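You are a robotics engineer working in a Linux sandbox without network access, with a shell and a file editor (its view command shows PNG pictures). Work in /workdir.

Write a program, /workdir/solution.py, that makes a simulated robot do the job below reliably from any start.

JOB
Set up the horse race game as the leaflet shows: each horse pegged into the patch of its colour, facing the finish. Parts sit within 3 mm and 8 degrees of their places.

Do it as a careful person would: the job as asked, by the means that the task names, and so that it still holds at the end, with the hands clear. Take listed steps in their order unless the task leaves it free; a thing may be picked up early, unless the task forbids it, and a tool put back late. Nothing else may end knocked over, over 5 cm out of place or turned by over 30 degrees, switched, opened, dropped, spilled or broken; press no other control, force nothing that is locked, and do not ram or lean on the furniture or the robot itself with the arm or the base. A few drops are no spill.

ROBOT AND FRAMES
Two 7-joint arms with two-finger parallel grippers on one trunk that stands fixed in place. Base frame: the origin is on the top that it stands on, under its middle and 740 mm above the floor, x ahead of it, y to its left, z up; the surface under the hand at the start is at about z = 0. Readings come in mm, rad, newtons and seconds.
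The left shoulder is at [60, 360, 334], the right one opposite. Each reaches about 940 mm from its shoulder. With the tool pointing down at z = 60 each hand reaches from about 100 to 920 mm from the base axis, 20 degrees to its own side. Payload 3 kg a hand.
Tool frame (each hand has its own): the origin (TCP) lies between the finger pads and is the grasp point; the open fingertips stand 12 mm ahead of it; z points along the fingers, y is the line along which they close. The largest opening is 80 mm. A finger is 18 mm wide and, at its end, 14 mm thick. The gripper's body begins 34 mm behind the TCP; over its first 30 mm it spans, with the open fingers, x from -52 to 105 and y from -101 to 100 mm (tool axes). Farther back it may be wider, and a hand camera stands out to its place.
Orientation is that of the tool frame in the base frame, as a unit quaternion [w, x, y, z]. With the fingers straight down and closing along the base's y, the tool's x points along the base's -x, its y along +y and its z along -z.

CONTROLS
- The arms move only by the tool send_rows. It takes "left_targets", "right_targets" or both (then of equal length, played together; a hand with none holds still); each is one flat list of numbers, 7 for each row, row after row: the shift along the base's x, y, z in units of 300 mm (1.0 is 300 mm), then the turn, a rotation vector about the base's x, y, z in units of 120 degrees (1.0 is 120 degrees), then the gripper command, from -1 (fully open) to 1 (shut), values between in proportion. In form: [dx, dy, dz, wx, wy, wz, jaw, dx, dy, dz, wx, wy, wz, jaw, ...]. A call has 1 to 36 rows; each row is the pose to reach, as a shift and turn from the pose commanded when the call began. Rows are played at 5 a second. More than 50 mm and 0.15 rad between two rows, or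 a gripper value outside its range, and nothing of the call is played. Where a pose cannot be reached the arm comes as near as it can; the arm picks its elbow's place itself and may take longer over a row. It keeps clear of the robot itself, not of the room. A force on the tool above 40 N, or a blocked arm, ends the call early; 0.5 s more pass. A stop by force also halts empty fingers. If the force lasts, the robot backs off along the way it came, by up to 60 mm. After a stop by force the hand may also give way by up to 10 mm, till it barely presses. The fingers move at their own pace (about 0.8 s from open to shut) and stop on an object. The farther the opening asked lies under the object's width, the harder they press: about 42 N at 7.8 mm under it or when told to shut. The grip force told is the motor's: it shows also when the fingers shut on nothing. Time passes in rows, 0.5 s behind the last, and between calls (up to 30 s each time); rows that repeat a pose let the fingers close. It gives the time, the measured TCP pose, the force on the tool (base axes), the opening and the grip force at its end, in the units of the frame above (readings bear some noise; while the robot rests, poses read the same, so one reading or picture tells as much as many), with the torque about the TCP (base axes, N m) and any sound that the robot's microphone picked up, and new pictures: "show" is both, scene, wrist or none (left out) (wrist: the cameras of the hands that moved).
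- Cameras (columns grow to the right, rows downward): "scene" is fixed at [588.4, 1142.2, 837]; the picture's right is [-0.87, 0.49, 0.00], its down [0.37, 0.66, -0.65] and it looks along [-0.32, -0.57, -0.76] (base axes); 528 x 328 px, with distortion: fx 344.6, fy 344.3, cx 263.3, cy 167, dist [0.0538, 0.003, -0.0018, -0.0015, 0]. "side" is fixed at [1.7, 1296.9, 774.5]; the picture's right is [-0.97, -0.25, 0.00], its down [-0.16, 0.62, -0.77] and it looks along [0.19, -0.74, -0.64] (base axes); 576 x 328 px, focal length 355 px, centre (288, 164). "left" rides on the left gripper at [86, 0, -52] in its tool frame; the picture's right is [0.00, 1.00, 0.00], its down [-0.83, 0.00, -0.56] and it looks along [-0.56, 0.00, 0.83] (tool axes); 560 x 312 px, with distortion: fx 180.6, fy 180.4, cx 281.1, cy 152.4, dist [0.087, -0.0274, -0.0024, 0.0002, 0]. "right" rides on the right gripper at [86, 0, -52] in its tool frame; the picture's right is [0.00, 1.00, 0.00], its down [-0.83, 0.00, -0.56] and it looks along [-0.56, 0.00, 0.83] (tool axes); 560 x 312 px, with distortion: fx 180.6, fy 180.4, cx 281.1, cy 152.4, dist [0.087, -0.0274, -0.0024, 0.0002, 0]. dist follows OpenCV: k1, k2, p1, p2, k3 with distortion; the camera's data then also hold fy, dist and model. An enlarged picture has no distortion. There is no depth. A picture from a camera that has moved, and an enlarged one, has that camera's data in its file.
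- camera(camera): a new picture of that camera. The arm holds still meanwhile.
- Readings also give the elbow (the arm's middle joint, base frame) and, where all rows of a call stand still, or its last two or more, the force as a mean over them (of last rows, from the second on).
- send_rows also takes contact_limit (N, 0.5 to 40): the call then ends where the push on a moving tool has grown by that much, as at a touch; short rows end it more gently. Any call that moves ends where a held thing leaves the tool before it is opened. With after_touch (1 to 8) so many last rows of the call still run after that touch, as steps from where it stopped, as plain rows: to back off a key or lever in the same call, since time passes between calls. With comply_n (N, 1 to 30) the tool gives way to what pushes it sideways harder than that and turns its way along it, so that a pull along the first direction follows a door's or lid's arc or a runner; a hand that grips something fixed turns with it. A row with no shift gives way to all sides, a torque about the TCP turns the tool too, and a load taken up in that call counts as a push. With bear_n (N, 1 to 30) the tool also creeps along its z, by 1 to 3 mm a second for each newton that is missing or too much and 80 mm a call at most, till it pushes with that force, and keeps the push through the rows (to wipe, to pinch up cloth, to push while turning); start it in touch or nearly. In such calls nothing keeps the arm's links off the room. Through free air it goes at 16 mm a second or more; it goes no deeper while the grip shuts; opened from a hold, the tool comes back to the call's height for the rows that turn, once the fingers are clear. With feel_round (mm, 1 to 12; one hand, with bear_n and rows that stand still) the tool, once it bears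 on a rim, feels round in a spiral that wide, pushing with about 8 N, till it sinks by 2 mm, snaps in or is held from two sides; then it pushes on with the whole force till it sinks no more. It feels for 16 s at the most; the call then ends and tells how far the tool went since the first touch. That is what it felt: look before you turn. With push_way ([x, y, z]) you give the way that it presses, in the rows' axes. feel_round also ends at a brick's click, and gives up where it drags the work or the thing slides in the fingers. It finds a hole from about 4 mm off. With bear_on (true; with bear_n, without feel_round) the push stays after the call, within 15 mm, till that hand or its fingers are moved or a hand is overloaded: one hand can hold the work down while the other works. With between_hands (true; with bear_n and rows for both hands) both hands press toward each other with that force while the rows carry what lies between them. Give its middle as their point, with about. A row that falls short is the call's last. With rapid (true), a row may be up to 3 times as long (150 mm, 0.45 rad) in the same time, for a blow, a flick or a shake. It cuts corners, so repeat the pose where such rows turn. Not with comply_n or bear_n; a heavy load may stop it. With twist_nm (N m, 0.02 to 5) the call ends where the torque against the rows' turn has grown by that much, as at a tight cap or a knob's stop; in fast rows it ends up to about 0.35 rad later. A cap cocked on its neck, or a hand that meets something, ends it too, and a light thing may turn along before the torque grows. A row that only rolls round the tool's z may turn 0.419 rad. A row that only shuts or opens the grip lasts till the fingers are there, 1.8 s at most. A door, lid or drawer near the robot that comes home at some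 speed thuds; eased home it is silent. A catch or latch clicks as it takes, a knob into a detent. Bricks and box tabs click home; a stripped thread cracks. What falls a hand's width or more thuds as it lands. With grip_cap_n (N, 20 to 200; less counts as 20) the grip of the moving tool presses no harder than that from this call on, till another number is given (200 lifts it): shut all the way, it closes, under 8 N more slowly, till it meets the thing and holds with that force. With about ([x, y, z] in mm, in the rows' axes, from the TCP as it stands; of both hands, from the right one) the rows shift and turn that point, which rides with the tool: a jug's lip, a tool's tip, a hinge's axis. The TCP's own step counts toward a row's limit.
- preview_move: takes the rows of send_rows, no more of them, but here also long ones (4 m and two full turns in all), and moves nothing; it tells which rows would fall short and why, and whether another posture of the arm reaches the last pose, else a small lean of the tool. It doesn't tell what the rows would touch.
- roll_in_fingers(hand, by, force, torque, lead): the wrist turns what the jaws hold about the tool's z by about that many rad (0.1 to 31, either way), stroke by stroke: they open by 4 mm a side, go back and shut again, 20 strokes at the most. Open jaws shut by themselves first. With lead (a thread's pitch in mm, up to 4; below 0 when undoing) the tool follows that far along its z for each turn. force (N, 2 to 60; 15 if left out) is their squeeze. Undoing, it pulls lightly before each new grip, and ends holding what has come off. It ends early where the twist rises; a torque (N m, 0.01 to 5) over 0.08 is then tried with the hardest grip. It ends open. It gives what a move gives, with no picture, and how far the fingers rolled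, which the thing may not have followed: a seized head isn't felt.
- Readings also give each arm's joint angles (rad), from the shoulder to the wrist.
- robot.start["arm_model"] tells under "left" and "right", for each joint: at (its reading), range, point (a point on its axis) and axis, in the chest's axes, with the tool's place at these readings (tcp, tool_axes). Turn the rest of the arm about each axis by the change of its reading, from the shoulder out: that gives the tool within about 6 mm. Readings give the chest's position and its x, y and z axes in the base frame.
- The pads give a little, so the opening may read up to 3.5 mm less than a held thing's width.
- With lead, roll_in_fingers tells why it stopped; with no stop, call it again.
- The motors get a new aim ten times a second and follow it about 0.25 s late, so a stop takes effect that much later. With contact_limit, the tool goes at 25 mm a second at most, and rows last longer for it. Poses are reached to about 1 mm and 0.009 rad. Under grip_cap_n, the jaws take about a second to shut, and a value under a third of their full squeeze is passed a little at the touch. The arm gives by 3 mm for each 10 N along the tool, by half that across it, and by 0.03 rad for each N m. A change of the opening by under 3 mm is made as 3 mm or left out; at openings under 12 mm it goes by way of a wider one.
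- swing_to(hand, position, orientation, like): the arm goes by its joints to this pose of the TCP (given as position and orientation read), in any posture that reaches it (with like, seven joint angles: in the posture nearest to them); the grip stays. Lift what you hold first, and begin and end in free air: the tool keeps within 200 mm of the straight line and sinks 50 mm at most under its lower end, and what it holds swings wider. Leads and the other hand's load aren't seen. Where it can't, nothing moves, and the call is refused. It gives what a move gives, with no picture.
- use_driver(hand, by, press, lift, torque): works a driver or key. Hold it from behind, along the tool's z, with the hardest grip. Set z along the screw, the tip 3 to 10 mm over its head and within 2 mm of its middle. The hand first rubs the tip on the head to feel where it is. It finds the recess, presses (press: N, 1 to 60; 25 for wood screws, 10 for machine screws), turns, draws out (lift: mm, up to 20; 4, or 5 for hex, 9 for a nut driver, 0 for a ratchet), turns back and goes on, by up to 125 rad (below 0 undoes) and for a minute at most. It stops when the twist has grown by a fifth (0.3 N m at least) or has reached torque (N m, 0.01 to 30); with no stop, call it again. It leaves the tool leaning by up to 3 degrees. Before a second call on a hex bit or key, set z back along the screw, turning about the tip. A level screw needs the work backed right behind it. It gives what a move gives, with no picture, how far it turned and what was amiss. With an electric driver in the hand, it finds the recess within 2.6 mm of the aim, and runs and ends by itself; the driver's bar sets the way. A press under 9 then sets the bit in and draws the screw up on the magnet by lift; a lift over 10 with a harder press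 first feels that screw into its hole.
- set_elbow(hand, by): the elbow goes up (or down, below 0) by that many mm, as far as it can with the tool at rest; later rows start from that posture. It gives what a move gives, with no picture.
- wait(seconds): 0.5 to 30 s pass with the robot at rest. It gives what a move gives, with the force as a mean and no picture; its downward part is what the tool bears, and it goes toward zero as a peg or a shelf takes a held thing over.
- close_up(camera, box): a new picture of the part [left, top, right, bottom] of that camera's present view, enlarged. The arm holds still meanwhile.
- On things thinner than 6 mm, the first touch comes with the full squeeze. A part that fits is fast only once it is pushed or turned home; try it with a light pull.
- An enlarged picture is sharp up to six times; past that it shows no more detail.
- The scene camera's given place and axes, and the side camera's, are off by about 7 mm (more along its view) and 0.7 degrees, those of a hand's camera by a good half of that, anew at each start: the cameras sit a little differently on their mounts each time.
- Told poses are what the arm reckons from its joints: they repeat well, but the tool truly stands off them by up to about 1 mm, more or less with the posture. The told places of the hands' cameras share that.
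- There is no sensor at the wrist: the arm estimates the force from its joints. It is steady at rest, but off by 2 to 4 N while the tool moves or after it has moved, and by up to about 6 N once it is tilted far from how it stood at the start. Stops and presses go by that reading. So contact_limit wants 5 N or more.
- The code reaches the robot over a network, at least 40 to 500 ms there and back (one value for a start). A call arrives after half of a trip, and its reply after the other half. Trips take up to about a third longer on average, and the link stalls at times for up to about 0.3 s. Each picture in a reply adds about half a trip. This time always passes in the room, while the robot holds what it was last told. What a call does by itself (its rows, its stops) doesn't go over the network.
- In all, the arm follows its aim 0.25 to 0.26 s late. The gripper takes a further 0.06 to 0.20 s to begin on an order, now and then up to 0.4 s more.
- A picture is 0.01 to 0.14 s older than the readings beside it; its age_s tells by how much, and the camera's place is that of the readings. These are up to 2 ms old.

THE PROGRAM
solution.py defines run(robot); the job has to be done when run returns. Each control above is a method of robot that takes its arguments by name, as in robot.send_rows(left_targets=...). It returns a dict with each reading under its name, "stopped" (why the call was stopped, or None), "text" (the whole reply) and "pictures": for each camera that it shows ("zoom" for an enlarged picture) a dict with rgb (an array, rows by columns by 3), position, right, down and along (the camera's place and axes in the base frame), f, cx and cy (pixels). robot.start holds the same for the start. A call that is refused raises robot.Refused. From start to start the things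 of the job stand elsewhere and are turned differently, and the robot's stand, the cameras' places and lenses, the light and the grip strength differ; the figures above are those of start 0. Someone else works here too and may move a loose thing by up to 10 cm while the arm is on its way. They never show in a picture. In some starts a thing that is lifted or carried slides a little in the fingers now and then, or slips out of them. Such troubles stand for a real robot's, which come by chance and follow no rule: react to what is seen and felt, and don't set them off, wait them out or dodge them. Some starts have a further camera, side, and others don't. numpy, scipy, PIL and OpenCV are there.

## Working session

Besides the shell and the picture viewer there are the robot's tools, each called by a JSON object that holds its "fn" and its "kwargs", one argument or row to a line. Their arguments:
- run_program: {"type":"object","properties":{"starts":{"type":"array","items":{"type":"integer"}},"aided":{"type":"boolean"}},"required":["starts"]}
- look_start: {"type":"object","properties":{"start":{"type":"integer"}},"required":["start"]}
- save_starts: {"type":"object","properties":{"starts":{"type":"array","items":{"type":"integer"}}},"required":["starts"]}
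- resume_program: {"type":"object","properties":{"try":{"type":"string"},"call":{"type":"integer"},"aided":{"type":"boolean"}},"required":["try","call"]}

Start 0 reads:
t: 0.0
left_position: [68.1, 780.1, 289.9]
left_orientation: [0.0, -0.001, 1.0, 0.001]
left_force: [0.0, 0.0, 0.0]
left_ft_torque: [0.0, 0.0, 0.0]
left_grip_width: 80.1
left_finger_force: 0.1
left_joint angles: [-1.501, -0.333, -0.049, 2.543, -0.019, 0.93, -1.534]
left_elbow: [54.0, 335.0, 659.9]
right_position: [531.8, 84.6, 310.5]
right_orientation: [0.0, -0.001, 1.0, 0.0]
right_force: [0.0, 0.0, 0.0]
right_ft_torque: [0.0, 0.0, 0.0]
right_grip_width: 80.1
right_finger_force: 0.1
right_joint angles: [0.663, 0.323, 0.103, 1.695, -0.037, 1.127, 0.777]
right_elbow: [194.8, -244.0, 607.9]
chest position: [-0.1, 0.0, 334.0]
chest axes: [[1.0, 0.0004, 0.0], [-0.0004, 1.0, 0.0], [0.0, 0.0, 1.0]]
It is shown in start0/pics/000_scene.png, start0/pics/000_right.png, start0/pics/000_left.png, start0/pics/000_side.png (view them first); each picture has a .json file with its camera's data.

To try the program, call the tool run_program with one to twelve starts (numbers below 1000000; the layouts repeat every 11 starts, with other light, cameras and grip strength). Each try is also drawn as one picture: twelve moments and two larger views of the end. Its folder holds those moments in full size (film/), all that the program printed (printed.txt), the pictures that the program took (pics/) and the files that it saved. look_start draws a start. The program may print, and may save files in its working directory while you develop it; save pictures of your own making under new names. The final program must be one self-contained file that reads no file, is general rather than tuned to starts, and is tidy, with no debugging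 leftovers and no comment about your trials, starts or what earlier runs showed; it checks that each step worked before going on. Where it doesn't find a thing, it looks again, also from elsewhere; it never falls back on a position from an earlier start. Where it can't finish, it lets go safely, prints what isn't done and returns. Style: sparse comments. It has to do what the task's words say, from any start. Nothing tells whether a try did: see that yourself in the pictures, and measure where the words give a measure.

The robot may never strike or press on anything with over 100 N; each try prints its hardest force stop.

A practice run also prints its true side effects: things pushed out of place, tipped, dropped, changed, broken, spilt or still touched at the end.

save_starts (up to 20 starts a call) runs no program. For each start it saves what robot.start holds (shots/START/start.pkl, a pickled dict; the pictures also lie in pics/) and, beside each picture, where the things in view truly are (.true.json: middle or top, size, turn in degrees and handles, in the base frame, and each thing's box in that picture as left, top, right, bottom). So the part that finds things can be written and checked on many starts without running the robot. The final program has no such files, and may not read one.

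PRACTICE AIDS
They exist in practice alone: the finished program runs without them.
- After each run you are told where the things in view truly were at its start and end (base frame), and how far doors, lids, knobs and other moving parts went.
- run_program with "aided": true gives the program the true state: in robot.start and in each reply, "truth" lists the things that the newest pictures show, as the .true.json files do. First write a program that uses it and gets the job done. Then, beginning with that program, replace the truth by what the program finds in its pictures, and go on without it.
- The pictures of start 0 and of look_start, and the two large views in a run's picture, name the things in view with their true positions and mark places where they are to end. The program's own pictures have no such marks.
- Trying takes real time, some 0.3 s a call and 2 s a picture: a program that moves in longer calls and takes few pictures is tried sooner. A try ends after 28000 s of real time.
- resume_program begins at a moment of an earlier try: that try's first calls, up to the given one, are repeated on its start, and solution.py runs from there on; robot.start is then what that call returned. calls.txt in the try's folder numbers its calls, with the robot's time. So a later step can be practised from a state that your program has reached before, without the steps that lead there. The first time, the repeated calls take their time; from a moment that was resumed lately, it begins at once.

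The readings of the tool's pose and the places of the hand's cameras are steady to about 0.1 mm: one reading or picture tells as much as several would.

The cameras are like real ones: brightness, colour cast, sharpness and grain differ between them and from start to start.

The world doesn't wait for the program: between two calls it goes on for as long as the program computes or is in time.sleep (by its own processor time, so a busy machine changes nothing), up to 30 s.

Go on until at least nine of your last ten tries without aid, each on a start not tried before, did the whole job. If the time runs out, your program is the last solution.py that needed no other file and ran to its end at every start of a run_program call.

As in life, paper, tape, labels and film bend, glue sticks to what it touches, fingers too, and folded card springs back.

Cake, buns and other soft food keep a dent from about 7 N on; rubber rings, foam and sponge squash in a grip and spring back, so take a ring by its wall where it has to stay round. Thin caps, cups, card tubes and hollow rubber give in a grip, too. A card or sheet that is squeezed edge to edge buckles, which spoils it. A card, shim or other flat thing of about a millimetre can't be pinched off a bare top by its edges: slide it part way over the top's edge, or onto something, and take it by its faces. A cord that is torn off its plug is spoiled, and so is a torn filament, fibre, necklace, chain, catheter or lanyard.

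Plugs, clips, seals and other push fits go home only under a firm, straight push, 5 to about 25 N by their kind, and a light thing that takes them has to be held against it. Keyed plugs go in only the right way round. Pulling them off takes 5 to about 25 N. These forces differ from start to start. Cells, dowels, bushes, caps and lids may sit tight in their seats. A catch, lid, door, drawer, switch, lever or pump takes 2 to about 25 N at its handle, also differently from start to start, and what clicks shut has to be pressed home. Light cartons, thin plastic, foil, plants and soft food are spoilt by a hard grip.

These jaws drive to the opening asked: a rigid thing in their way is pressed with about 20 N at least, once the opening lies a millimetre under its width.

```bash
cd /workdir; ls -laR . | head -50; for f in start0/pics/*.json; do echo $f; cat $f; echo; done; nproc; free -g; python3 -c "import cv2, numpy, scipy, sys; print(cv2.__version__, numpy.__version__, scipy.__version__, sys.version)"
```

```text
.:
total 16
drwxr-xr-x  4 agent agent 4096 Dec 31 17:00 .
drwxr-xr-x 22 root  root  4096 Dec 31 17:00 ..
drwxr-xr-x  2 agent agent 4096 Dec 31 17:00 pics
drwxr-xr-x  3 agent agent 4096 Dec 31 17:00 start0

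./pics:
total 8
drwxr-xr-x 2 agent agent 4096 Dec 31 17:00 .
drwxr-xr-x 4 agent agent 4096 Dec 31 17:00 ..

./start0:
total 12
drwxr-xr-x 3 agent agent 4096 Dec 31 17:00 .
drwxr-xr-x 4 agent agent 4096 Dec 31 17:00 ..
drwxr-xr-x 2 agent agent 4096 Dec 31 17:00 pics

./start0/pics:
total 1136
drwxr-xr-x 2 agent agent   4096 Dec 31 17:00 .
drwxr-xr-x 3 agent agent   4096 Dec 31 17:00 ..
-rw-r--r-- 1 agent agent    270 Jan  1  1970 000_left.json
-rw-r--r-- 1 agent agent 250518 Jan  1  1970 000_left.png
-rw-r--r-- 1 agent agent    269 Jan  1  1970 000_right.json
-rw-r--r-- 1 agent agent 240183 Jan  1  1970 000_right.png
-rw-r--r-- 1 agent agent    274 Jan  1  1970 000_scene.json
-rw-r--r-- 1 agent agent 304289 Jan  1  1970 000_scene.png
-rw-r--r-- 1 agent agent    192 Jan  1  1970 000_side.json
-rw-r--r-- 1 agent agent 334495 Jan  1  1970 000_side.png
start0/pics/000_left.json
{"position": [-18.1, 780.9, 342.3], "right": [-0.0043, 1.0, 0.0004], "down": [0.8268, 0.0032, 0.5624], "along": [0.5624, 0.0028, -0.8268], "f": 180.6, "cx": 281.1, "cy": 152.4, "fy": 180.4, "dist": [0.087, -0.0274, -0.0024, 0.0002, 0], "model": "radial", "age_s": 0.065}
start0/pics/000_right.json
{"position": [445.2, 84.0, 362.7], "right": [-0.0034, 1.0, -0.0011], "down": [0.8275, 0.0035, 0.5615], "along": [0.5615, 0.001, -0.8275], "f": 180.6, "cx": 281.1, "cy": 152.4, "fy": 180.4, "dist": [0.087, -0.0274, -0.0024, 0.0002, 0], "model": "radial", "age_s": 0.078}
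start0/pics/000_scene.json
{"position": [588.4, 1142.2, 837.0], "right": [-0.8721, 0.4894, 0.0], "down": [0.3722, 0.6632, -0.6493], "along": [-0.3178, -0.5663, -0.7605], "f": 344.6, "cx": 263.3, "cy": 167.0, "fy": 344.3, "dist": [0.0538, 0.003, -0.0018, -0.0015, 0], "model": "radial", "age_s": 0.095}
start0/pics/000_side.json
{"position": [1.7, 1296.9, 774.5], "right": [-0.969, -0.2472, 0.0], "down": [-0.1587, 0.6221, -0.7667], "along": [0.1895, -0.7429, -0.642], "f": 355.1, "cx": 288.0, "cy": 164.0, "age_s": 0.09}
2
               total        used        free      shared  buff/cache   available
Mem:               3           0           3           0           0           3
Swap:              0           0           0
4.12.0 2.3.5 1.16.1 3.13.15 (main, Aug  5 2026, 12:25:43) [GCC 15.3.0]
```

View /workdir/start0/pics/000_scene.png

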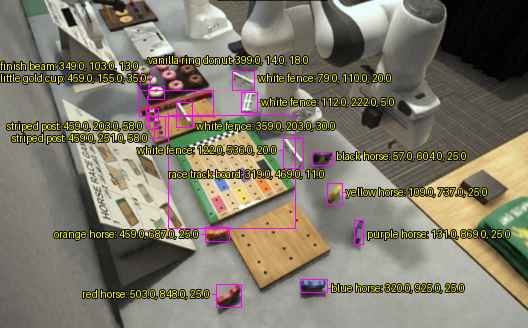

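View /workdir/start0/pics/000_right.png

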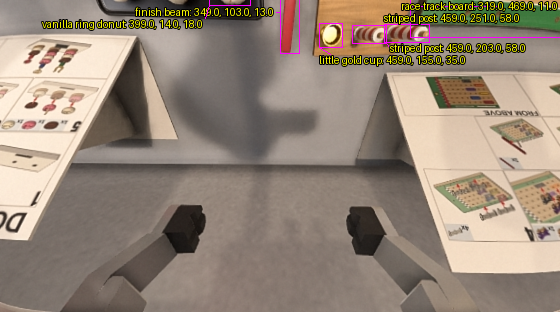

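View /workdir/start0/pics/000_left.png

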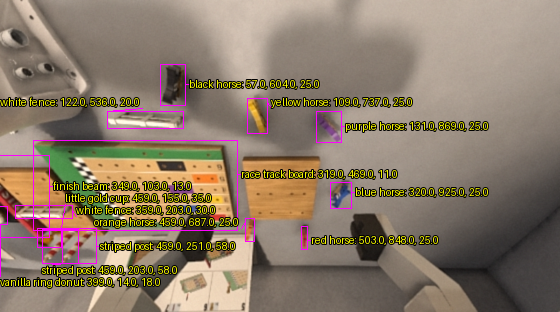

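View /workdir/start0/pics/000_side.png

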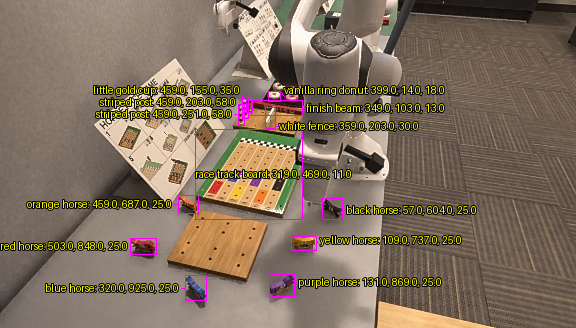

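{"fn": "save_starts", "kwargs": {
  "starts": [0,1,2,3,4,5,6,7,8,9,10]
}}

```text
shots/0: start.pkl, pics/000_scene.true.json, pics/000_right.true.json, pics/000_left.true.json, pics/000_side.true.json
shots/1: start.pkl, pics/000_scene.true.json, pics/000_right.true.json, pics/000_left.true.json, pics/000_side.true.json
shots/2: start.pkl, pics/000_scene.true.json, pics/000_right.true.json, pics/000_left.true.json, pics/000_side.true.json
shots/3: start.pkl, pics/000_scene.true.json, pics/000_right.true.json, pics/000_left.true.json, pics/000_side.true.json
shots/4: start.pkl, pics/000_scene.true.json, pics/000_right.true.json, pics/000_left.true.json, pics/000_side.true.json
shots/5: start.pkl, pics/000_scene.true.json, pics/000_right.true.json, pics/000_left.true.json, pics/000_side.true.json
shots/6: start.pkl, pics/000_scene.true.json, pics/000_right.true.json, pics/000_left.true.json, pics/000_side.true.json
shots/7: start.pkl, pics/000_scene.true.json, pics/000_right.true.json, pics/000_left.true.json, pics/000_side.true.json
shots/8: start.pkl, pics/000_scene.true.json, pics/000_right.true.json, pics/000_left.true.json, pics/000_side.true.json
shots/9: start.pkl, pics/000_scene.true.json, pics/000_right.true.json, pics/000_left.true.json, pics/000_side.true.json
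shots/10: start.pkl, pics/000_scene.true.json, pics/000_right.true.json, pics/000_left.true.json, pics/000_side.true.json
```

{"fn": "look_start", "kwargs": {
  "start": 1
}}

```text
t: 0.0
left_position: [191.9, 758.6, 311.1]
left_orientation: [0.0, -0.001, 1.0, 0.0]
left_force: [0.0, 0.0, 0.0]
left_ft_torque: [0.0, 0.0, 0.0]
left_grip_width: 79.9
left_finger_force: 0.0
left_joint angles: [-0.944, -0.379, -0.293, 2.508, -0.127, 1.0, -1.148]
left_elbow: [15.1, 339.2, 656.9]
right_position: [600.8, 44.4, 277.0]
right_orientation: [0.0, 0.0, 1.0, 0.0]
right_force: [0.0, 0.0, 0.0]
right_ft_torque: [0.0, 0.0, 0.0]
right_grip_width: 79.9
right_finger_force: 0.1
right_joint angles: [0.991, 0.468, -0.419, 1.607, 0.206, 1.11, 0.52]
right_elbow: [203.0, -203.1, 581.9]
chest position: [-0.0, -0.1, 334.2]
chest axes: [[1.0, 0.0004, 0.0], [-0.0004, 1.0, 0.0], [0.0, 0.0, 1.0]]
pictures: runs/002_start1/pics/000_scene.png, runs/002_start1/pics/000_right.png, runs/002_start1/pics/000_left.png, runs/002_start1/pics/000_side.png
```

```bash
cd /workdir; ls -R shots/0 runs; cat shots/0/pics/000_scene.true.json; echo; python3 -c "
import pickle
d=pickle.load(open('shots/0/start.pkl','rb'))
for k,v in d.items():
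    if k=='pictures':
        for c,p in v.items(): print(c,{a:(b.shape if a=='rgb' else b) for a,b in p.items()})
    else: print(k,repr(v))
"
```

```text
runs:
002_start1

runs/002_start1:
pics

runs/002_start1/pics:
000_left.json
000_left.png
000_right.json
000_right.png
000_scene.json
000_scene.png
000_side.json
000_side.png

shots/0:
pics
start.pkl

shots/0/pics:
000_left.json
000_left.png
000_left.true.json
000_right.json
000_right.png
000_right.true.json
000_scene.json
000_scene.png
000_scene.true.json
000_side.json
000_side.png
000_side.true.json
{"time_s": 0.0, "things": [{"name": "race track board", "centre": [319.0, 469.0, 11.0], "size": [360.0, 272.0, 22.0], "yaw": -92.0, "tilt": 0, "foot_top_z": [0.0, 22.0], "box": [168, 115, 295, 228]}, {"name": "red horse", "centre": [503.0, 848.0, 25.0], "size": [62.0, 13.0, 50.0], "yaw": -177.0, "tilt": 0, "foot_top_z": [0.0, 50.0], "box": [216, 284, 241, 307]}, {"name": "blue horse", "centre": [320.0, 925.0, 25.0], "size": [62.0, 13.0, 50.0], "yaw": -27.0, "tilt": 0, "foot_top_z": [0.0, 50.0], "box": [300, 279, 327, 292]}, {"name": "yellow horse", "centre": [109.0, 737.0, 25.0], "size": [62.0, 13.0, 50.0], "yaw": 20.0, "tilt": 0, "foot_top_z": [0.0, 50.0], "box": [327, 183, 342, 204]}, {"name": "purple horse", "centre": [131.0, 869.0, 25.0], "size": [62.0, 13.0, 50.0], "yaw": -136.0, "tilt": 0, "foot_top_z": [0.0, 50.0], "box": [354, 220, 363, 244]}, {"name": "orange horse", "centre": [459.0, 687.0, 25.0], "size": [62.0, 13.0, 50.0], "yaw": -16.0, "tilt": 0, "foot_top_z": [0.0, 50.0], "box": [205, 227, 229, 241]}, {"name": "black horse", "centre": [57.0, 604.0, 25.0], "size": [62.0, 13.0, 50.0], "yaw": -25.0, "tilt": 0, "foot_top_z": [0.0, 50.0], "box": [312, 152, 332, 165]}, {"name": "white fence", "centre": [112.0, 222.0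, 5.0], "size": [112.0, 10.0, 40.0], "yaw": 52.0, "tilt": 90, "foot_top_z": [0.0, 10.0], "box": [241, 92, 257, 112]}, {"name": "white fence", "centre": [79.0, 110.0, 20.0], "size": [112.0, 10.0, 40.0], "yaw": 110.0, "tilt": 0, "foot_top_z": [0.0, 40.0], "box": [232, 71, 254, 90]}, {"name": "white fence", "centre": [359.0, 203.0, 30.0], "size": [112.0, 10.0, 40.0], "yaw": -90.0, "tilt": 0, "foot_top_z": [10.0, 50.0], "box": [176, 102, 192, 127]}, {"name": "white fence", "centre": [122.0, 536.0, 20.0], "size": [112.0, 10.0, 40.0], "yaw": 86.0, "tilt": 0, "foot_top_z": [0.0, 40.0], "box": [283, 138, 303, 168]}, {"name": "striped post", "centre": [459.0, 251.0, 58.0], "size": [18.0, 18.0, 96.0], "yaw": -90.0, "tilt": 0, "foot_top_z": [10.0, 106.0], "box": [154, 116, 165, 138]}, {"name": "striped post", "centre": [459.0, 203.0, 58.0], "size": [18.0, 18.0, 96.0], "yaw": -90.0, "tilt": 0, "foot_top_z": [10.0, 106.0], "box": [149, 108, 158, 129]}, {"name": "little gold cup", "centre": [459.0, 155.0, 35.0], "size": [26.0, 26.0, 50.0], "yaw": -90.0, "tilt": 0, "foot_top_z": [10.0, 60.0], "box": [146, 108, 154, 121]}, {"name": "finish beam", "centre": [349.0, 103.0, 13.0], "size": [16.0, 268.0, 26.0], "yaw": -95.0, "tilt": 0, "foot_top_z": [0.0, 26.0], "box": [139, 90, 213, 116]}, {"name": "vanilla ring donut", "centre": [399.0, 14.0, 18.0], "size": [54.0, 51.0, 26.0], "yaw": -82.0, "tilt": 0, "foot_top_z": [5.0, 31.0], "box": [148, 86, 164, 99]}]}
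stopped None
text 't: 0.0\nleft_position: [68.1, 780.1, 289.9]\nleft_orientation: [0.0, -0.001, 1.0, 0.001]\nleft_force: [0.0, 0.0, 0.0]\nleft_ft_torque: [0.0, 0.0, 0.0]\nleft_grip_width: 80.1\nleft_finger_force: 0.1\nleft_joint angles: [-1.501, -0.333, -0.049, 2.543, -0.019, 0.93, -1.534]\nleft_elbow: [54.0, 335.0, 659.9]\nright_position: [531.8, 84.6, 310.5]\nright_orientation: [0.0, -0.001, 1.0, 0.0]\nright_force: [0.0, 0.0, 0.0]\nright_ft_torque: [0.0, 0.0, 0.0]\nright_grip_width: 80.1\nright_finger_force: 0.1\nright_joint angles: [0.663, 0.323, 0.103, 1.695, -0.037, 1.127, 0.777]\nright_elbow: [194.8, -244.0, 607.9]\nchest position: [-0.1, 0.0, 334.0]\nchest axes: [[1.0, 0.0004, 0.0], [-0.0004, 1.0, 0.0], [0.0, 0.0, 1.0]]'
t 0.0
left_position [68.1, 780.1, 289.9]
left_orientation [0.0, -0.001, 1.0, 0.001]
left_force [0.0, 0.0, 0.0]
left_ft_torque [0.0, 0.0, 0.0]
left_grip_width 80.1
left_finger_force 0.1
left_joint angles [-1.501, -0.333, -0.049, 2.543, -0.019, 0.93, -1.534]
left_elbow [54.0, 335.0, 659.9]
right_position [531.8, 84.6, 310.5]
right_orientation [0.0, -0.001, 1.0, 0.0]
right_force [0.0, 0.0, 0.0]
right_ft_torque [0.0, 0.0, 0.0]
right_grip_width 80.1
right_finger_force 0.1
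right_joint angles [0.663, 0.323, 0.103, 1.695, -0.037, 1.127, 0.777]
right_elbow [194.8, -244.0, 607.9]
chest position [-0.1, 0.0, 334.0]
chest axes [[1.0, 0.0004, 0.0], [-0.0004, 1.0, 0.0], [0.0, 0.0, 1.0]]
scene {'position': array([ 588.4, 1142.2,  837. ]), 'right': array([-0.8721,  0.4894,  0.    ]), 'down': array([ 0.3722,  0.6632, -0.6493]), 'along': array([-0.3178, -0.5663, -0.7605]), 'f': 344.6, 'cx': 263.3, 'cy': 167.0, 'fy': 344.3, 'dist': array([ 0.0538,  0.003 , -0.0018, -0.0015,  0.    ]), 'model': 'radial', 'age_s': 0.095, 'rgb': (328, 528, 3)}
right {'position': array([445.2,  84. , 362.7]), 'right': array([-0.0034,  1.    , -0.0011]), 'down': array([0.8275, 0.0035, 0.5615]), 'along': array([ 0.5615,  0.001 , -0.8275]), 'f': 180.6, 'cx': 281.1, 'cy': 152.4, 'fy': 180.4, 'dist': array([ 0.087 , -0.0274, -0.0024,  0.0002,  0.    ]), 'model': 'radial', 'age_s': 0.078, 'rgb': (312, 560, 3)}
left {'position': array([-18.1, 780.9, 342.3]), 'right': array([-4.3e-03,  1.0e+00,  4.0e-04]), 'down': array([0.8268, 0.0032, 0.5624]), 'along': array([ 0.5624,  0.0028, -0.8268]), 'f': 180.6, 'cx': 281.1, 'cy': 152.4, 'fy': 180.4, 'dist': array([ 0.087 , -0.0274, -0.0024,  0.0002,  0.    ]), 'model': 'radial', 'age_s': 0.065, 'rgb': (312, 560, 3)}
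side {'position': array([   1.7, 1296.9,  774.5]), 'right': array([-0.969 , -0.2472,  0.    ]), 'down': array([-0.1587,  0.6221, -0.7667]), 'along': array([ 0.1895, -0.7429, -0.642 ]), 'f': 355.1, 'cx': 288.0, 'cy': 164.0, 'age_s': 0.09, 'rgb': (328, 576, 3)}
arm_model {'left': {'at': [-1.50081, -0.33406, -0.04922, 2.54312, -0.01955, 0.93113, -1.53414], 'range': [[-2.86234, 2.86234], [-1.72788, 1.72788], [-2.86234, 2.86234], [0.10472, 3.03687], [-2.86234, 2.86234], [-0.57596, 3.12414], [-3.64774, 2.07694]], 'point': [[60.0, 360.0, 0.0], [60.0, 360.0, 0.0], [52.8, 256.6, 298.6], [54.2, 334.6, 325.6], [65.2, 691.9, 163.0], [65.2, 691.9, 163.0], [68.3, 780.0, 56.1]], 'axis': [[0.0, 0.0, -1.0], [-0.9976, 0.0699, 0.0], [0.0229, 0.3271, -0.9447], [-0.9996, 0.0235, -0.0161], [-0.0285, -0.8025, 0.596], [-0.9994, 0.0352, -0.0005], [-0.0005, -0.0012, 1.0]], 'slides': [False, False, False, False, False, False, False], 'tcp': [68.4, 780.1, -43.9], 'tool_axes': [[-1.0, -0.0015, -0.0005], [-0.0015, 1.0, 0.0012], [0.0005, 0.0012, -1.0]]}, 'right': {'at': [0.66375, 0.32219, 0.10367, 1.69384, -0.0363, 1.12783, 0.77685], 'range': [[-2.86234, 2.86234], [-1.72788, 1.72788], [-2.86234, 2.86234], [0.10472, 3.03687], [-2.86234, 2.86234], [-0.57596, 3.12414], [-3.64774, 2.07694]], 'point': [[60.0, -360.0, 0.0], [60.0, -360.0, 0.0], [138.8, -298.4, 299.8], [194.9, -243.7, 273.8], [469.3, 22.4, 183.6], [469.3, 22.4, 183.6], [532.0, 84.1, 76.5]], 'axis': [[0.0, 0.0, 1.0], [-0.6161, 0.7877, 0.0], [0.2494, 0.195, 0.9486], [-0.6901, 0.723, 0.0328], [0.6437, 0.6338, -0.429], [-0.7016, 0.7125, 0.0], [-0.0003, -0.0003, -1.0]], 'slides': [False, False, False, False, False, False, False], 'tcp': [532.0, 84.1, -23.5], 'tool_axes': [[-1.0, -0.0008, 0.0003], [-0.0008, 1.0, -0.0003], [-0.0003, -0.0003, -1.0]]}}
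```

View /workdir/runs/002_start1/pics/000_scene.png

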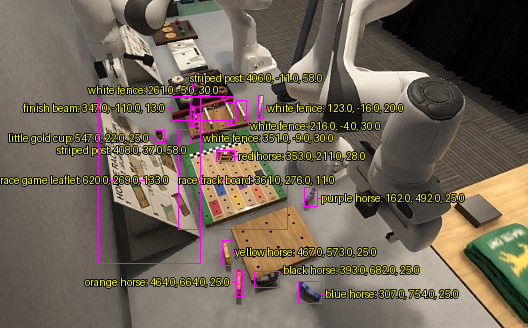

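```bash
cd /workdir; mkdir -p dev; cat > dev/listtruth.py <<'E'
import json,glob,pickle,sys
for s in map(int,sys.argv[1:]):
    d=pickle.load(open(f'shots/{s}/start.pkl','rb'))
    print('==',s,'L',d['left_position'],'R',d['right_position'],list(d['pictures']), 'scene',d['pictures']['scene']['position'])
    seen={}
    for f in glob.glob(f'shots/{s}/pics/*.true.json'):
        for t in json.load(open(f))['things']:
            seen[(t['name'],tuple(t['centre']))]=t
    for k,t in sorted(seen.items()):
        print('  ',t['name'],t['centre'],t['size'],t['yaw'],t['tilt'],t['foot_top_z'],{a:b for a,b in t.items() if a not in('name','centre','size','yaw','tilt','foot_top_z','box')} or '')
E
python3 dev/listtruth.py 0 1 2 3 4 5 6 7 8 9 10
```

```text
== 0 L [68.1, 780.1, 289.9] R [531.8, 84.6, 310.5] ['scene', 'right', 'left', 'side'] scene [ 588.4 1142.2  837. ]
   black horse [57.0, 604.0, 25.0] [62.0, 13.0, 50.0] -25.0 0 [0.0, 50.0] 
   blue horse [320.0, 925.0, 25.0] [62.0, 13.0, 50.0] -27.0 0 [0.0, 50.0] 
   finish beam [349.0, 103.0, 13.0] [16.0, 268.0, 26.0] -95.0 0 [0.0, 26.0] 
   little gold cup [459.0, 155.0, 35.0] [26.0, 26.0, 50.0] -90.0 0 [10.0, 60.0] 
   orange horse [459.0, 687.0, 25.0] [62.0, 13.0, 50.0] -16.0 0 [0.0, 50.0] 
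   purple horse [131.0, 869.0, 25.0] [62.0, 13.0, 50.0] -136.0 0 [0.0, 50.0] 
   race track board [319.0, 469.0, 11.0] [360.0, 272.0, 22.0] -92.0 0 [0.0, 22.0] 
   red horse [503.0, 848.0, 25.0] [62.0, 13.0, 50.0] -177.0 0 [0.0, 50.0] 
   striped post [459.0, 203.0, 58.0] [18.0, 18.0, 96.0] -90.0 0 [10.0, 106.0] 
   striped post [459.0, 251.0, 58.0] [18.0, 18.0, 96.0] -90.0 0 [10.0, 106.0] 
   vanilla ring donut [399.0, 14.0, 18.0] [54.0, 51.0, 26.0] -82.0 0 [5.0, 31.0] 
   white fence [79.0, 110.0, 20.0] [112.0, 10.0, 40.0] 110.0 0 [0.0, 40.0] 
   white fence [112.0, 222.0, 5.0] [112.0, 10.0, 40.0] 52.0 90 [0.0, 10.0] 
   white fence [122.0, 536.0, 20.0] [112.0, 10.0, 40.0] 86.0 0 [0.0, 40.0] 
   white fence [359.0, 203.0, 30.0] [112.0, 10.0, 40.0] -90.0 0 [10.0, 50.0] 
   yellow horse [109.0, 737.0, 25.0] [62.0, 13.0, 50.0] 20.0 0 [0.0, 50.0] 
== 1 L [191.9, 758.6, 311.1] R [600.8, 44.4, 277.0] ['scene', 'right', 'left', 'side'] scene [534.8 992.9 845.6]
   black horse [393.0, 682.0, 25.0] [62.0, 13.0, 50.0] 173.0 0 [0.0, 50.0] 
   blue horse [307.0, 754.0, 25.0] [62.0, 13.0, 50.0] -60.0 0 [0.0, 50.0] 
   finish beam [347.0, -110.0, 13.0] [16.0, 268.0, 26.0] -87.0 0 [0.0, 26.0] 
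   little gold cup [547.0, 22.0, 25.0] [26.0, 26.0, 50.0] 60.0 0 [0.0, 50.0] 
   orange horse [464.0, 664.0, 25.0] [62.0, 13.0, 50.0] 68.0 0 [0.0, 50.0] 
   purple horse [162.0, 492.0, 25.0] [62.0, 13.0, 50.0] -148.0 0 [0.0, 50.0] 
   race game leaflet [620.0, 269.0, 133.0] [420.0, 193.0, 265.0] -89.0 0 [0.0, 265.0] 
   race track board [361.0, 276.0, 11.0] [360.0, 272.0, 22.0] -90.0 0 [0.0, 22.0] 
   red horse [353.0, 211.0, 28.0] [62.0, 13.0, 50.0] 156.0 93 [21.0, 36.0] 
   striped post [406.0, -11.0, 58.0] [18.0, 18.0, 96.0] -92.0 0 [10.0, 106.0] 
   striped post [408.0, 37.0, 58.0] [18.0, 18.0, 96.0] -92.0 0 [10.0, 106.0] 
   white fence [123.0, -16.0, 20.0] [112.0, 10.0, 40.0] 61.0 0 [0.0, 40.0] 
   white fence [216.0, -4.0, 30.0] [112.0, 10.0, 40.0] -92.0 0 [10.0, 50.0] 
   white fence [261.0, -5.0, 30.0] [112.0, 10.0, 40.0] -92.0 0 [10.0, 50.0] 
   white fence [351.0, -9.0, 30.0] [112.0, 10.0, 40.0] -92.0 0 [10.0, 50.0] 
   yellow horse [467.0, 573.0, 25.0] [62.0, 13.0, 50.0] 84.0 0 [0.0, 50.0] 
== 2 L [395.5, 545.1, 311.6] R [529.5, 38.8, 259.8] ['scene', 'right', 'left', 'side'] scene [-225.2 -280.6  919.6]
   black horse [378.0, 653.0, 25.0] [62.0, 13.0, 50.0] -178.0 0 [0.0, 50.0] 
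   blue horse [476.0, 602.0, 25.0] [62.0, 13.0, 50.0] -172.0 0 [0.0, 50.0] 
   finish beam [332.0, -210.0, 13.0] [16.0, 268.0, 26.0] -92.0 0 [0.0, 26.0] 
   little gold cup [501.0, -107.0, 12.0] [26.0, 26.0, 50.0] 93.0 87 [-8.0, 31.0] 
   orange horse [469.0, 404.0, 25.0] [62.0, 13.0, 50.0] -43.0 0 [0.0, 50.0] 
   purple horse [111.0, 570.0, 25.0] [62.0, 13.0, 50.0] 3.0 0 [0.0, 50.0] 
   race game leaflet [608.0, 142.0, 133.0] [420.0, 193.0, 265.0] -88.0 0 [0.0, 265.0] 
   race track board [335.0, 180.0, 11.0] [360.0, 272.0, 22.0] -90.0 0 [0.0, 22.0] 
   red horse [531.0, 466.0, 25.0] [62.0, 13.0, 50.0] -77.0 0 [0.0, 50.0] 
   striped post [416.0, -108.0, 58.0] [18.0, 18.0, 96.0] -94.0 0 [10.0, 106.0] 
   striped post [419.0, -60.0, 58.0] [18.0, 18.0, 96.0] -94.0 0 [10.0, 106.0] 
   white fence [129.0, -130.0, 20.0] [112.0, 10.0, 40.0] -99.0 0 [0.0, 40.0] 
   white fence [217.0, -130.0, 30.0] [112.0, 10.0, 40.0] -54.0 0 [10.0, 50.0] 
   white fence [316.0, -101.0, 30.0] [112.0, 10.0, 40.0] -94.0 0 [10.0, 50.0] 
   white fence [361.0, -104.0, 30.0] [112.0, 10.0, 40.0] -94.0 0 [10.0, 50.0] 
   yellow horse [100.0, 173.0, 25.0] [62.0, 13.0, 50.0] -136.0 0 [0.0, 50.0] 
== 3 L [455.0, 312.3, 321.8] R [534.3, -89.6, 327.0] ['scene', 'right', 'left', 'side'] scene [ 320.1 -996.7  942.4]
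   black horse [438.0, 504.0, 25.0] [62.0, 13.0, 50.0] -158.0 0 [0.0, 50.0] 
   blue horse [457.0, 277.0, 25.0] [62.0, 13.0, 50.0] 90.0 0 [0.0, 50.0] 
   finish beam [357.0, -355.0, 13.0] [16.0, 268.0, 26.0] -85.0 0 [0.0, 26.0] 
   little gold cup [516.0, -275.0, 25.0] [26.0, 26.0, 50.0] 66.0 0 [0.0, 50.0] 
   orange horse [500.0, 296.0, 25.0] [62.0, 13.0, 50.0] -97.0 0 [0.0, 50.0] 
   purple horse [59.0, 175.0, 25.0] [62.0, 13.0, 50.0] 123.0 0 [0.0, 50.0] 
   race game leaflet [615.0, 16.0, 133.0] [420.0, 193.0, 265.0] -90.0 0 [0.0, 265.0] 
   race track board [333.0, 36.0, 11.0] [360.0, 272.0, 22.0] -86.0 0 [0.0, 22.0] 
   red horse [214.0, 465.0, 25.0] [62.0, 13.0, 50.0] -81.0 0 [0.0, 50.0] 
   striped post [415.0, -248.0, 58.0] [18.0, 18.0, 96.0] -90.0 0 [10.0, 106.0] 
   striped post [415.0, -200.0, 58.0] [18.0, 18.0, 96.0] -90.0 0 [10.0, 106.0] 
   white fence [93.0, -128.0, 20.0] [112.0, 10.0, 40.0] 95.0 0 [0.0, 40.0] 
   white fence [111.0, -207.0, 20.0] [112.0, 10.0, 40.0] -1.0 0 [0.0, 40.0] 
   white fence [225.0, -248.0, 30.0] [112.0, 10.0, 40.0] -90.0 0 [10.0, 50.0] 
   white fence [315.0, -248.0, 30.0] [112.0, 10.0, 40.0] -90.0 0 [10.0, 50.0] 
   yellow horse [279.0, 502.0, 25.0] [62.0, 13.0, 50.0] 74.0 0 [0.0, 50.0] 
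== 4 L [68.4, 779.9, 317.1] R [561.1, 16.9, 306.5] ['scene', 'right', 'left', 'side'] scene [598.2 877.2 930.6]
   black horse [377.0, 809.0, 25.0] [62.0, 13.0, 50.0] 11.0 0 [0.0, 50.0] 
   blue horse [157.0, 776.0, 25.0] [62.0, 13.0, 50.0] -36.0 0 [0.0, 50.0] 
   finish beam [274.0, -6.0, 13.0] [16.0, 268.0, 26.0] -89.0 0 [0.0, 26.0] 
   little gold cup [129.0, 180.0, 25.0] [26.0, 26.0, 50.0] 147.0 0 [0.0, 50.0] 
   orange horse [59.0, 637.0, 25.0] [62.0, 13.0, 50.0] -143.0 0 [0.0, 50.0] 
   purple horse [484.0, 814.0, 25.0] [62.0, 13.0, 50.0] -153.0 0 [0.0, 50.0] 
   race track board [310.0, 385.0, 11.0] [360.0, 272.0, 22.0] -91.0 0 [0.0, 22.0] 
   red horse [527.0, 663.0, 25.0] [62.0, 13.0, 50.0] -47.0 0 [0.0, 50.0] 
   striped post [415.0, 102.0, 58.0] [18.0, 18.0, 96.0] -90.0 0 [10.0, 106.0] 
   striped post [415.0, 150.0, 58.0] [18.0, 18.0, 96.0] -90.0 0 [10.0, 106.0] 
   vanilla ring donut [399.0, -86.0, 18.0] [54.0, 51.0, 26.0] -82.0 0 [5.0, 31.0] 
   white fence [225.0, 102.0, 30.0] [112.0, 10.0, 40.0] -90.0 0 [10.0, 50.0] 
   white fence [270.0, 102.0, 30.0] [112.0, 10.0, 40.0] -90.0 0 [10.0, 50.0] 
   white fence [315.0, 102.0, 30.0] [112.0, 10.0, 40.0] -90.0 0 [10.0, 50.0] 
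   white fence [549.0, 97.0, 20.0] [112.0, 10.0, 40.0] 47.0 0 [0.0, 40.0] 
   yellow horse [250.0, 637.0, 35.0] [62.0, 13.0, 50.0] -90.0 0 [10.0, 60.0] 
== 5 L [67.9, 779.9, 298.9] R [653.4, 11.0, 311.9] ['scene', 'right', 'left', 'side'] scene [ 232.8 1214.3  725.1]
   black horse [353.0, 827.0, 25.0] [62.0, 13.0, 50.0] -46.0 0 [0.0, 50.0] 
   blue horse [512.0, 700.0, 25.0] [62.0, 13.0, 50.0] 83.0 0 [0.0, 50.0] 
   finish beam [271.0, -6.0, 13.0] [16.0, 268.0, 26.0] -89.0 0 [0.0, 26.0] 
   horse block [325.0, 680.0, 10.0] [175.0, 210.0, 20.0] -90.0 0 [0.0, 20.0] 
   little gold cup [519.0, 115.0, 25.0] [26.0, 26.0, 50.0] -154.0 0 [0.0, 50.0] 
   orange horse [63.0, 496.0, 25.0] [62.0, 13.0, 50.0] -127.0 0 [0.0, 50.0] 
   purple horse [182.0, 675.0, 6.0] [62.0, 13.0, 50.0] 164.0 93 [-1.0, 14.0] 
   race track board [343.0, 383.0, 11.0] [360.0, 272.0, 22.0] -89.0 0 [0.0, 22.0] 
   red horse [83.0, 662.0, 25.0] [62.0, 13.0, 50.0] -25.0 0 [0.0, 50.0] 
   striped post [415.0, 102.0, 58.0] [18.0, 18.0, 96.0] -90.0 0 [10.0, 106.0] 
   striped post [415.0, 150.0, 58.0] [18.0, 18.0, 96.0] -90.0 0 [10.0, 106.0] 
   white fence [216.0, 72.0, 30.0] [112.0, 10.0, 40.0] 125.0 0 [10.0, 50.0] 
   white fence [270.0, 102.0, 30.0] [112.0, 10.0, 40.0] -90.0 0 [10.0, 50.0] 
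   white fence [328.0, 179.0, 20.0] [112.0, 10.0, 40.0] -179.0 0 [0.0, 40.0] 
   white fence [360.0, 102.0, 30.0] [112.0, 10.0, 40.0] -90.0 0 [10.0, 50.0] 
   yellow horse [460.0, 629.0, 25.0] [62.0, 13.0, 50.0] 163.0 0 [0.0, 50.0] 
== 6 L [68.6, 779.9, 275.0] R [536.8, 42.0, 331.3] ['scene', 'right', 'left', 'side'] scene [ 496.7 1114.5  793.3]
   black horse [519.0, 642.0, 25.0] [62.0, 13.0, 50.0] 111.0 0 [0.0, 50.0] 
   blue horse [512.0, 582.0, 25.0] [62.0, 13.0, 50.0] 6.0 0 [0.0, 50.0] 
   fence block [332.0, -10.0, 10.0] [130.0, 240.0, 20.0] -88.0 0 [0.0, 20.0] 
   finish beam [466.0, -113.0, 13.0] [16.0, 268.0, 26.0] 91.0 0 [0.0, 26.0] 
   little gold cup [72.0, -72.0, 25.0] [26.0, 26.0, 50.0] -29.0 0 [0.0, 50.0] 
   orange horse [169.0, 498.0, 25.0] [62.0, 13.0, 50.0] -139.0 0 [0.0, 50.0] 
   purple horse [78.0, 539.0, 25.0] [62.0, 13.0, 50.0] 92.0 0 [0.0, 50.0] 
   race track board [325.0, 272.0, 11.0] [360.0, 272.0, 22.0] -91.0 0 [0.0, 22.0] 
   red horse [330.0, 749.0, 25.0] [62.0, 13.0, 50.0] 58.0 0 [0.0, 50.0] 
   striped post [420.0, 42.0, 58.0] [18.0, 18.0, 96.0] -88.0 0 [10.0, 106.0] 
   striped post [422.0, -6.0, 58.0] [18.0, 18.0, 96.0] -88.0 0 [10.0, 106.0] 
   white fence [72.0, 194.0, 20.0] [112.0, 10.0, 40.0] -38.0 0 [0.0, 40.0] 
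   white fence [117.0, 28.0, 20.0] [112.0, 10.0, 40.0] 41.0 0 [0.0, 40.0] 
   white fence [322.0, -10.0, 30.0] [112.0, 10.0, 40.0] -88.0 0 [10.0, 50.0] 
   white fence [367.0, -8.0, 30.0] [112.0, 10.0, 40.0] -88.0 0 [10.0, 50.0] 
   yellow horse [218.0, 723.0, 25.0] [62.0, 13.0, 50.0] 168.0 0 [0.0, 50.0] 
== 7 L [401.8, 481.1, 308.3] R [584.0, 76.6, 250.3] ['scene', 'right', 'left', 'side'] scene [-155.4  756.   897.2]
   black horse [178.0, 647.0, 6.0] [62.0, 13.0, 50.0] 148.0 93 [-1.0, 14.0] 
   blue horse [124.0, 643.0, 25.0] [62.0, 13.0, 50.0] 101.0 0 [0.0, 50.0] 
   finish beam [335.0, -4.0, 13.0] [16.0, 268.0, 26.0] -90.0 0 [0.0, 26.0] 
   little gold cup [516.0, 105.0, 25.0] [26.0, 26.0, 50.0] 85.0 0 [0.0, 50.0] 
   orange horse [400.0, 637.0, 35.0] [62.0, 13.0, 50.0] -90.0 0 [10.0, 60.0] 
   purple horse [135.0, 491.0, 25.0] [62.0, 13.0, 50.0] -30.0 0 [0.0, 50.0] 
   race game leaflet [607.0, 381.0, 133.0] [420.0, 193.0, 265.0] -94.0 0 [0.0, 265.0] 
   race track board [335.0, 380.0, 11.0] [360.0, 272.0, 22.0] -90.0 0 [0.0, 22.0] 
   red horse [480.0, 681.0, 25.0] [62.0, 13.0, 50.0] -138.0 0 [0.0, 50.0] 
   striped post [430.0, 98.0, 58.0] [18.0, 18.0, 96.0] -96.0 0 [10.0, 106.0] 
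   striped post [434.0, 146.0, 58.0] [18.0, 18.0, 96.0] -96.0 0 [10.0, 106.0] 
   white fence [111.0, 142.0, 20.0] [112.0, 10.0, 40.0] 42.0 0 [0.0, 40.0] 
   white fence [240.0, 117.0, 30.0] [112.0, 10.0, 40.0] -96.0 0 [10.0, 50.0] 
   white fence [285.0, 112.0, 30.0] [112.0, 10.0, 40.0] -96.0 0 [10.0, 50.0] 
   white fence [375.0, 103.0, 30.0] [112.0, 10.0, 40.0] -96.0 0 [10.0, 50.0] 
   yellow horse [471.0, 625.0, 25.0] [62.0, 13.0, 50.0] -10.0 0 [0.0, 50.0] 
== 8 L [569.7, -17.7, 242.5] R [69.3, -779.9, 262.5] ['scene', 'right', 'left', 'side'] scene [  376.5 -1207.1   864.6]
   black horse [544.0, -174.0, 25.0] [62.0, 13.0, 50.0] -173.0 0 [0.0, 50.0] 
   blue horse [475.0, -77.0, 25.0] [62.0, 13.0, 50.0] -66.0 0 [0.0, 50.0] 
   fence block [325.0, -798.0, 10.0] [130.0, 240.0, 20.0] -90.0 0 [0.0, 20.0] 
   finish beam [375.0, -908.0, 13.0] [16.0, 268.0, 26.0] -89.0 0 [0.0, 26.0] 
   little gold cup [469.0, -748.0, 25.0] [26.0, 26.0, 50.0] -119.0 0 [0.0, 50.0] 
   orange horse [206.0, -82.0, 25.0] [62.0, 13.0, 50.0] -10.0 0 [0.0, 50.0] 
   purple horse [138.0, -473.0, 25.0] [62.0, 13.0, 50.0] -153.0 0 [0.0, 50.0] 
   race track board [341.0, -512.0, 11.0] [360.0, 272.0, 22.0] -92.0 0 [0.0, 22.0] 
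   red horse [325.0, -263.0, 35.0] [62.0, 13.0, 50.0] -90.0 0 [10.0, 60.0] 
   striped post [415.0, -798.0, 58.0] [18.0, 18.0, 96.0] -90.0 0 [10.0, 106.0] 
   striped post [415.0, -750.0, 58.0] [18.0, 18.0, 96.0] -90.0 0 [10.0, 106.0] 
   white fence [116.0, -595.0, 20.0] [112.0, 10.0, 40.0] -84.0 0 [0.0, 40.0] 
   white fence [130.0, -774.0, 20.0] [112.0, 10.0, 40.0] 31.0 0 [0.0, 40.0] 
   white fence [225.0, -798.0, 30.0] [112.0, 10.0, 40.0] -90.0 0 [10.0, 50.0] 
   white fence [270.0, -798.0, 30.0] [112.0, 10.0, 40.0] -90.0 0 [10.0, 50.0] 
   yellow horse [137.0, -238.0, 25.0] [62.0, 13.0, 50.0] 24.0 0 [0.0, 50.0] 
== 9 L [68.6, 779.9, 314.2] R [548.2, 3.7, 263.4] ['scene', 'right', 'left', 'side'] scene [ 490.2 1178.4  889.7]
   black horse [554.0, 812.0, 25.0] [62.0, 13.0, 50.0] 54.0 0 [0.0, 50.0] 
   blue horse [301.0, 939.0, 25.0] [62.0, 13.0, 50.0] -119.0 0 [0.0, 50.0] 
   finish beam [389.0, 87.0, 13.0] [16.0, 268.0, 26.0] -88.0 0 [0.0, 26.0] 
   little gold cup [119.0, 229.0, 25.0] [26.0, 26.0, 50.0] 120.0 0 [0.0, 50.0] 
   orange horse [466.0, 715.0, 25.0] [62.0, 13.0, 50.0] 111.0 0 [0.0, 50.0] 
   purple horse [93.0, 645.0, 25.0] [62.0, 13.0, 50.0] -3.0 0 [0.0, 50.0] 
   race track board [339.0, 478.0, 11.0] [360.0, 272.0, 22.0] -93.0 0 [0.0, 22.0] 
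   red horse [150.0, 493.0, 25.0] [62.0, 13.0, 50.0] 53.0 0 [0.0, 50.0] 
   striped post [415.0, 202.0, 58.0] [18.0, 18.0, 96.0] -90.0 0 [10.0, 106.0] 
   striped post [415.0, 250.0, 58.0] [18.0, 18.0, 96.0] -90.0 0 [10.0, 106.0] 
   vanilla ring donut [399.0, 14.0, 18.0] [54.0, 51.0, 26.0] -82.0 0 [5.0, 31.0] 
   white fence [225.0, 202.0, 30.0] [112.0, 10.0, 40.0] -90.0 0 [10.0, 50.0] 
   white fence [270.0, 202.0, 30.0] [112.0, 10.0, 40.0] -90.0 0 [10.0, 50.0] 
   white fence [360.0, 202.0, 30.0] [112.0, 10.0, 40.0] -90.0 0 [10.0, 50.0] 
   white fence [566.0, 179.0, 20.0] [112.0, 10.0, 40.0] -141.0 0 [0.0, 40.0] 
   yellow horse [130.0, 828.0, 25.0] [62.0, 13.0, 50.0] -157.0 0 [0.0, 50.0] 
== 10 L [534.8, 167.2, 263.7] R [588.5, -287.0, 270.6] ['scene', 'right', 'left', 'side'] scene [ 289.1 -819.9  639. ]
   black horse [302.0, 410.0, 25.0] [62.0, 13.0, 50.0] 33.0 0 [0.0, 50.0] 
   blue horse [475.0, 347.0, 25.0] [62.0, 13.0, 50.0] -62.0 0 [0.0, 50.0] 
   finish beam [273.0, -408.0, 13.0] [16.0, 268.0, 26.0] -94.0 0 [0.0, 26.0] 
   little gold cup [492.0, -331.0, 11.0] [26.0, 26.0, 50.0] 77.0 87 [-6.0, 28.0] 
   orange horse [374.0, 231.0, 35.0] [62.0, 13.0, 50.0] -90.0 0 [10.0, 60.0] 
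   purple horse [299.0, 317.0, 35.0] [62.0, 13.0, 50.0] -90.0 0 [10.0, 60.0] 
   race game leaflet [605.0, 28.0, 133.0] [420.0, 193.0, 265.0] -92.0 0 [0.0, 265.0] 
   race track board [318.0, -27.0, 11.0] [360.0, 272.0, 22.0] -90.0 0 [0.0, 22.0] 
   red horse [83.0, 177.0, 25.0] [62.0, 13.0, 50.0] 109.0 0 [0.0, 50.0] 
   striped post [415.0, -298.0, 58.0] [18.0, 18.0, 96.0] -90.0 0 [10.0, 106.0] 
   striped post [415.0, -250.0, 58.0] [18.0, 18.0, 96.0] -90.0 0 [10.0, 106.0] 
   white fence [80.0, -191.0, 20.0] [112.0, 10.0, 40.0] 100.0 0 [0.0, 40.0] 
   white fence [225.0, -298.0, 30.0] [112.0, 10.0, 40.0] -90.0 0 [10.0, 50.0] 
   white fence [315.0, -298.0, 30.0] [112.0, 10.0, 40.0] -90.0 0 [10.0, 50.0] 
   white fence [577.0, -256.0, 20.0] [112.0, 10.0, 40.0] -125.0 0 [0.0, 40.0] 
   yellow horse [135.0, 166.0, 25.0] [62.0, 13.0, 50.0] 102.0 0 [0.0, 50.0] 
```

```bash
cd /workdir; cat > dev/mont.py <<'E'
import pickle,sys,cv2,numpy as np
cam=sys.argv[1]; out=sys.argv[2]; ims=[]
for s in map(int,sys.argv[3:]):
    d=pickle.load(open(f'shots/{s}/start.pkl','rb'))
    im=d['pictures'][cam]['rgb'][...,::-1].copy()
    cv2.putText(im,str(s),(5,20),0,0.7,(0,255,255),2); ims.append(im)
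while len(ims)%3: ims.append(np.zeros_like(ims[0]))
cv2.imwrite(out,np.vstack([np.hstack(ims[i:i+3]) for i in range(0,len(ims),3)]))
E
python3 dev/mont.py scene dev/m_scene.png 0 1 2 3 4 5 6 7 8 9 10; python3 dev/mont.py left dev/m_left.png 0 1 2 3 4 5 6 7 8 9 10
```

```text
(no output)
```

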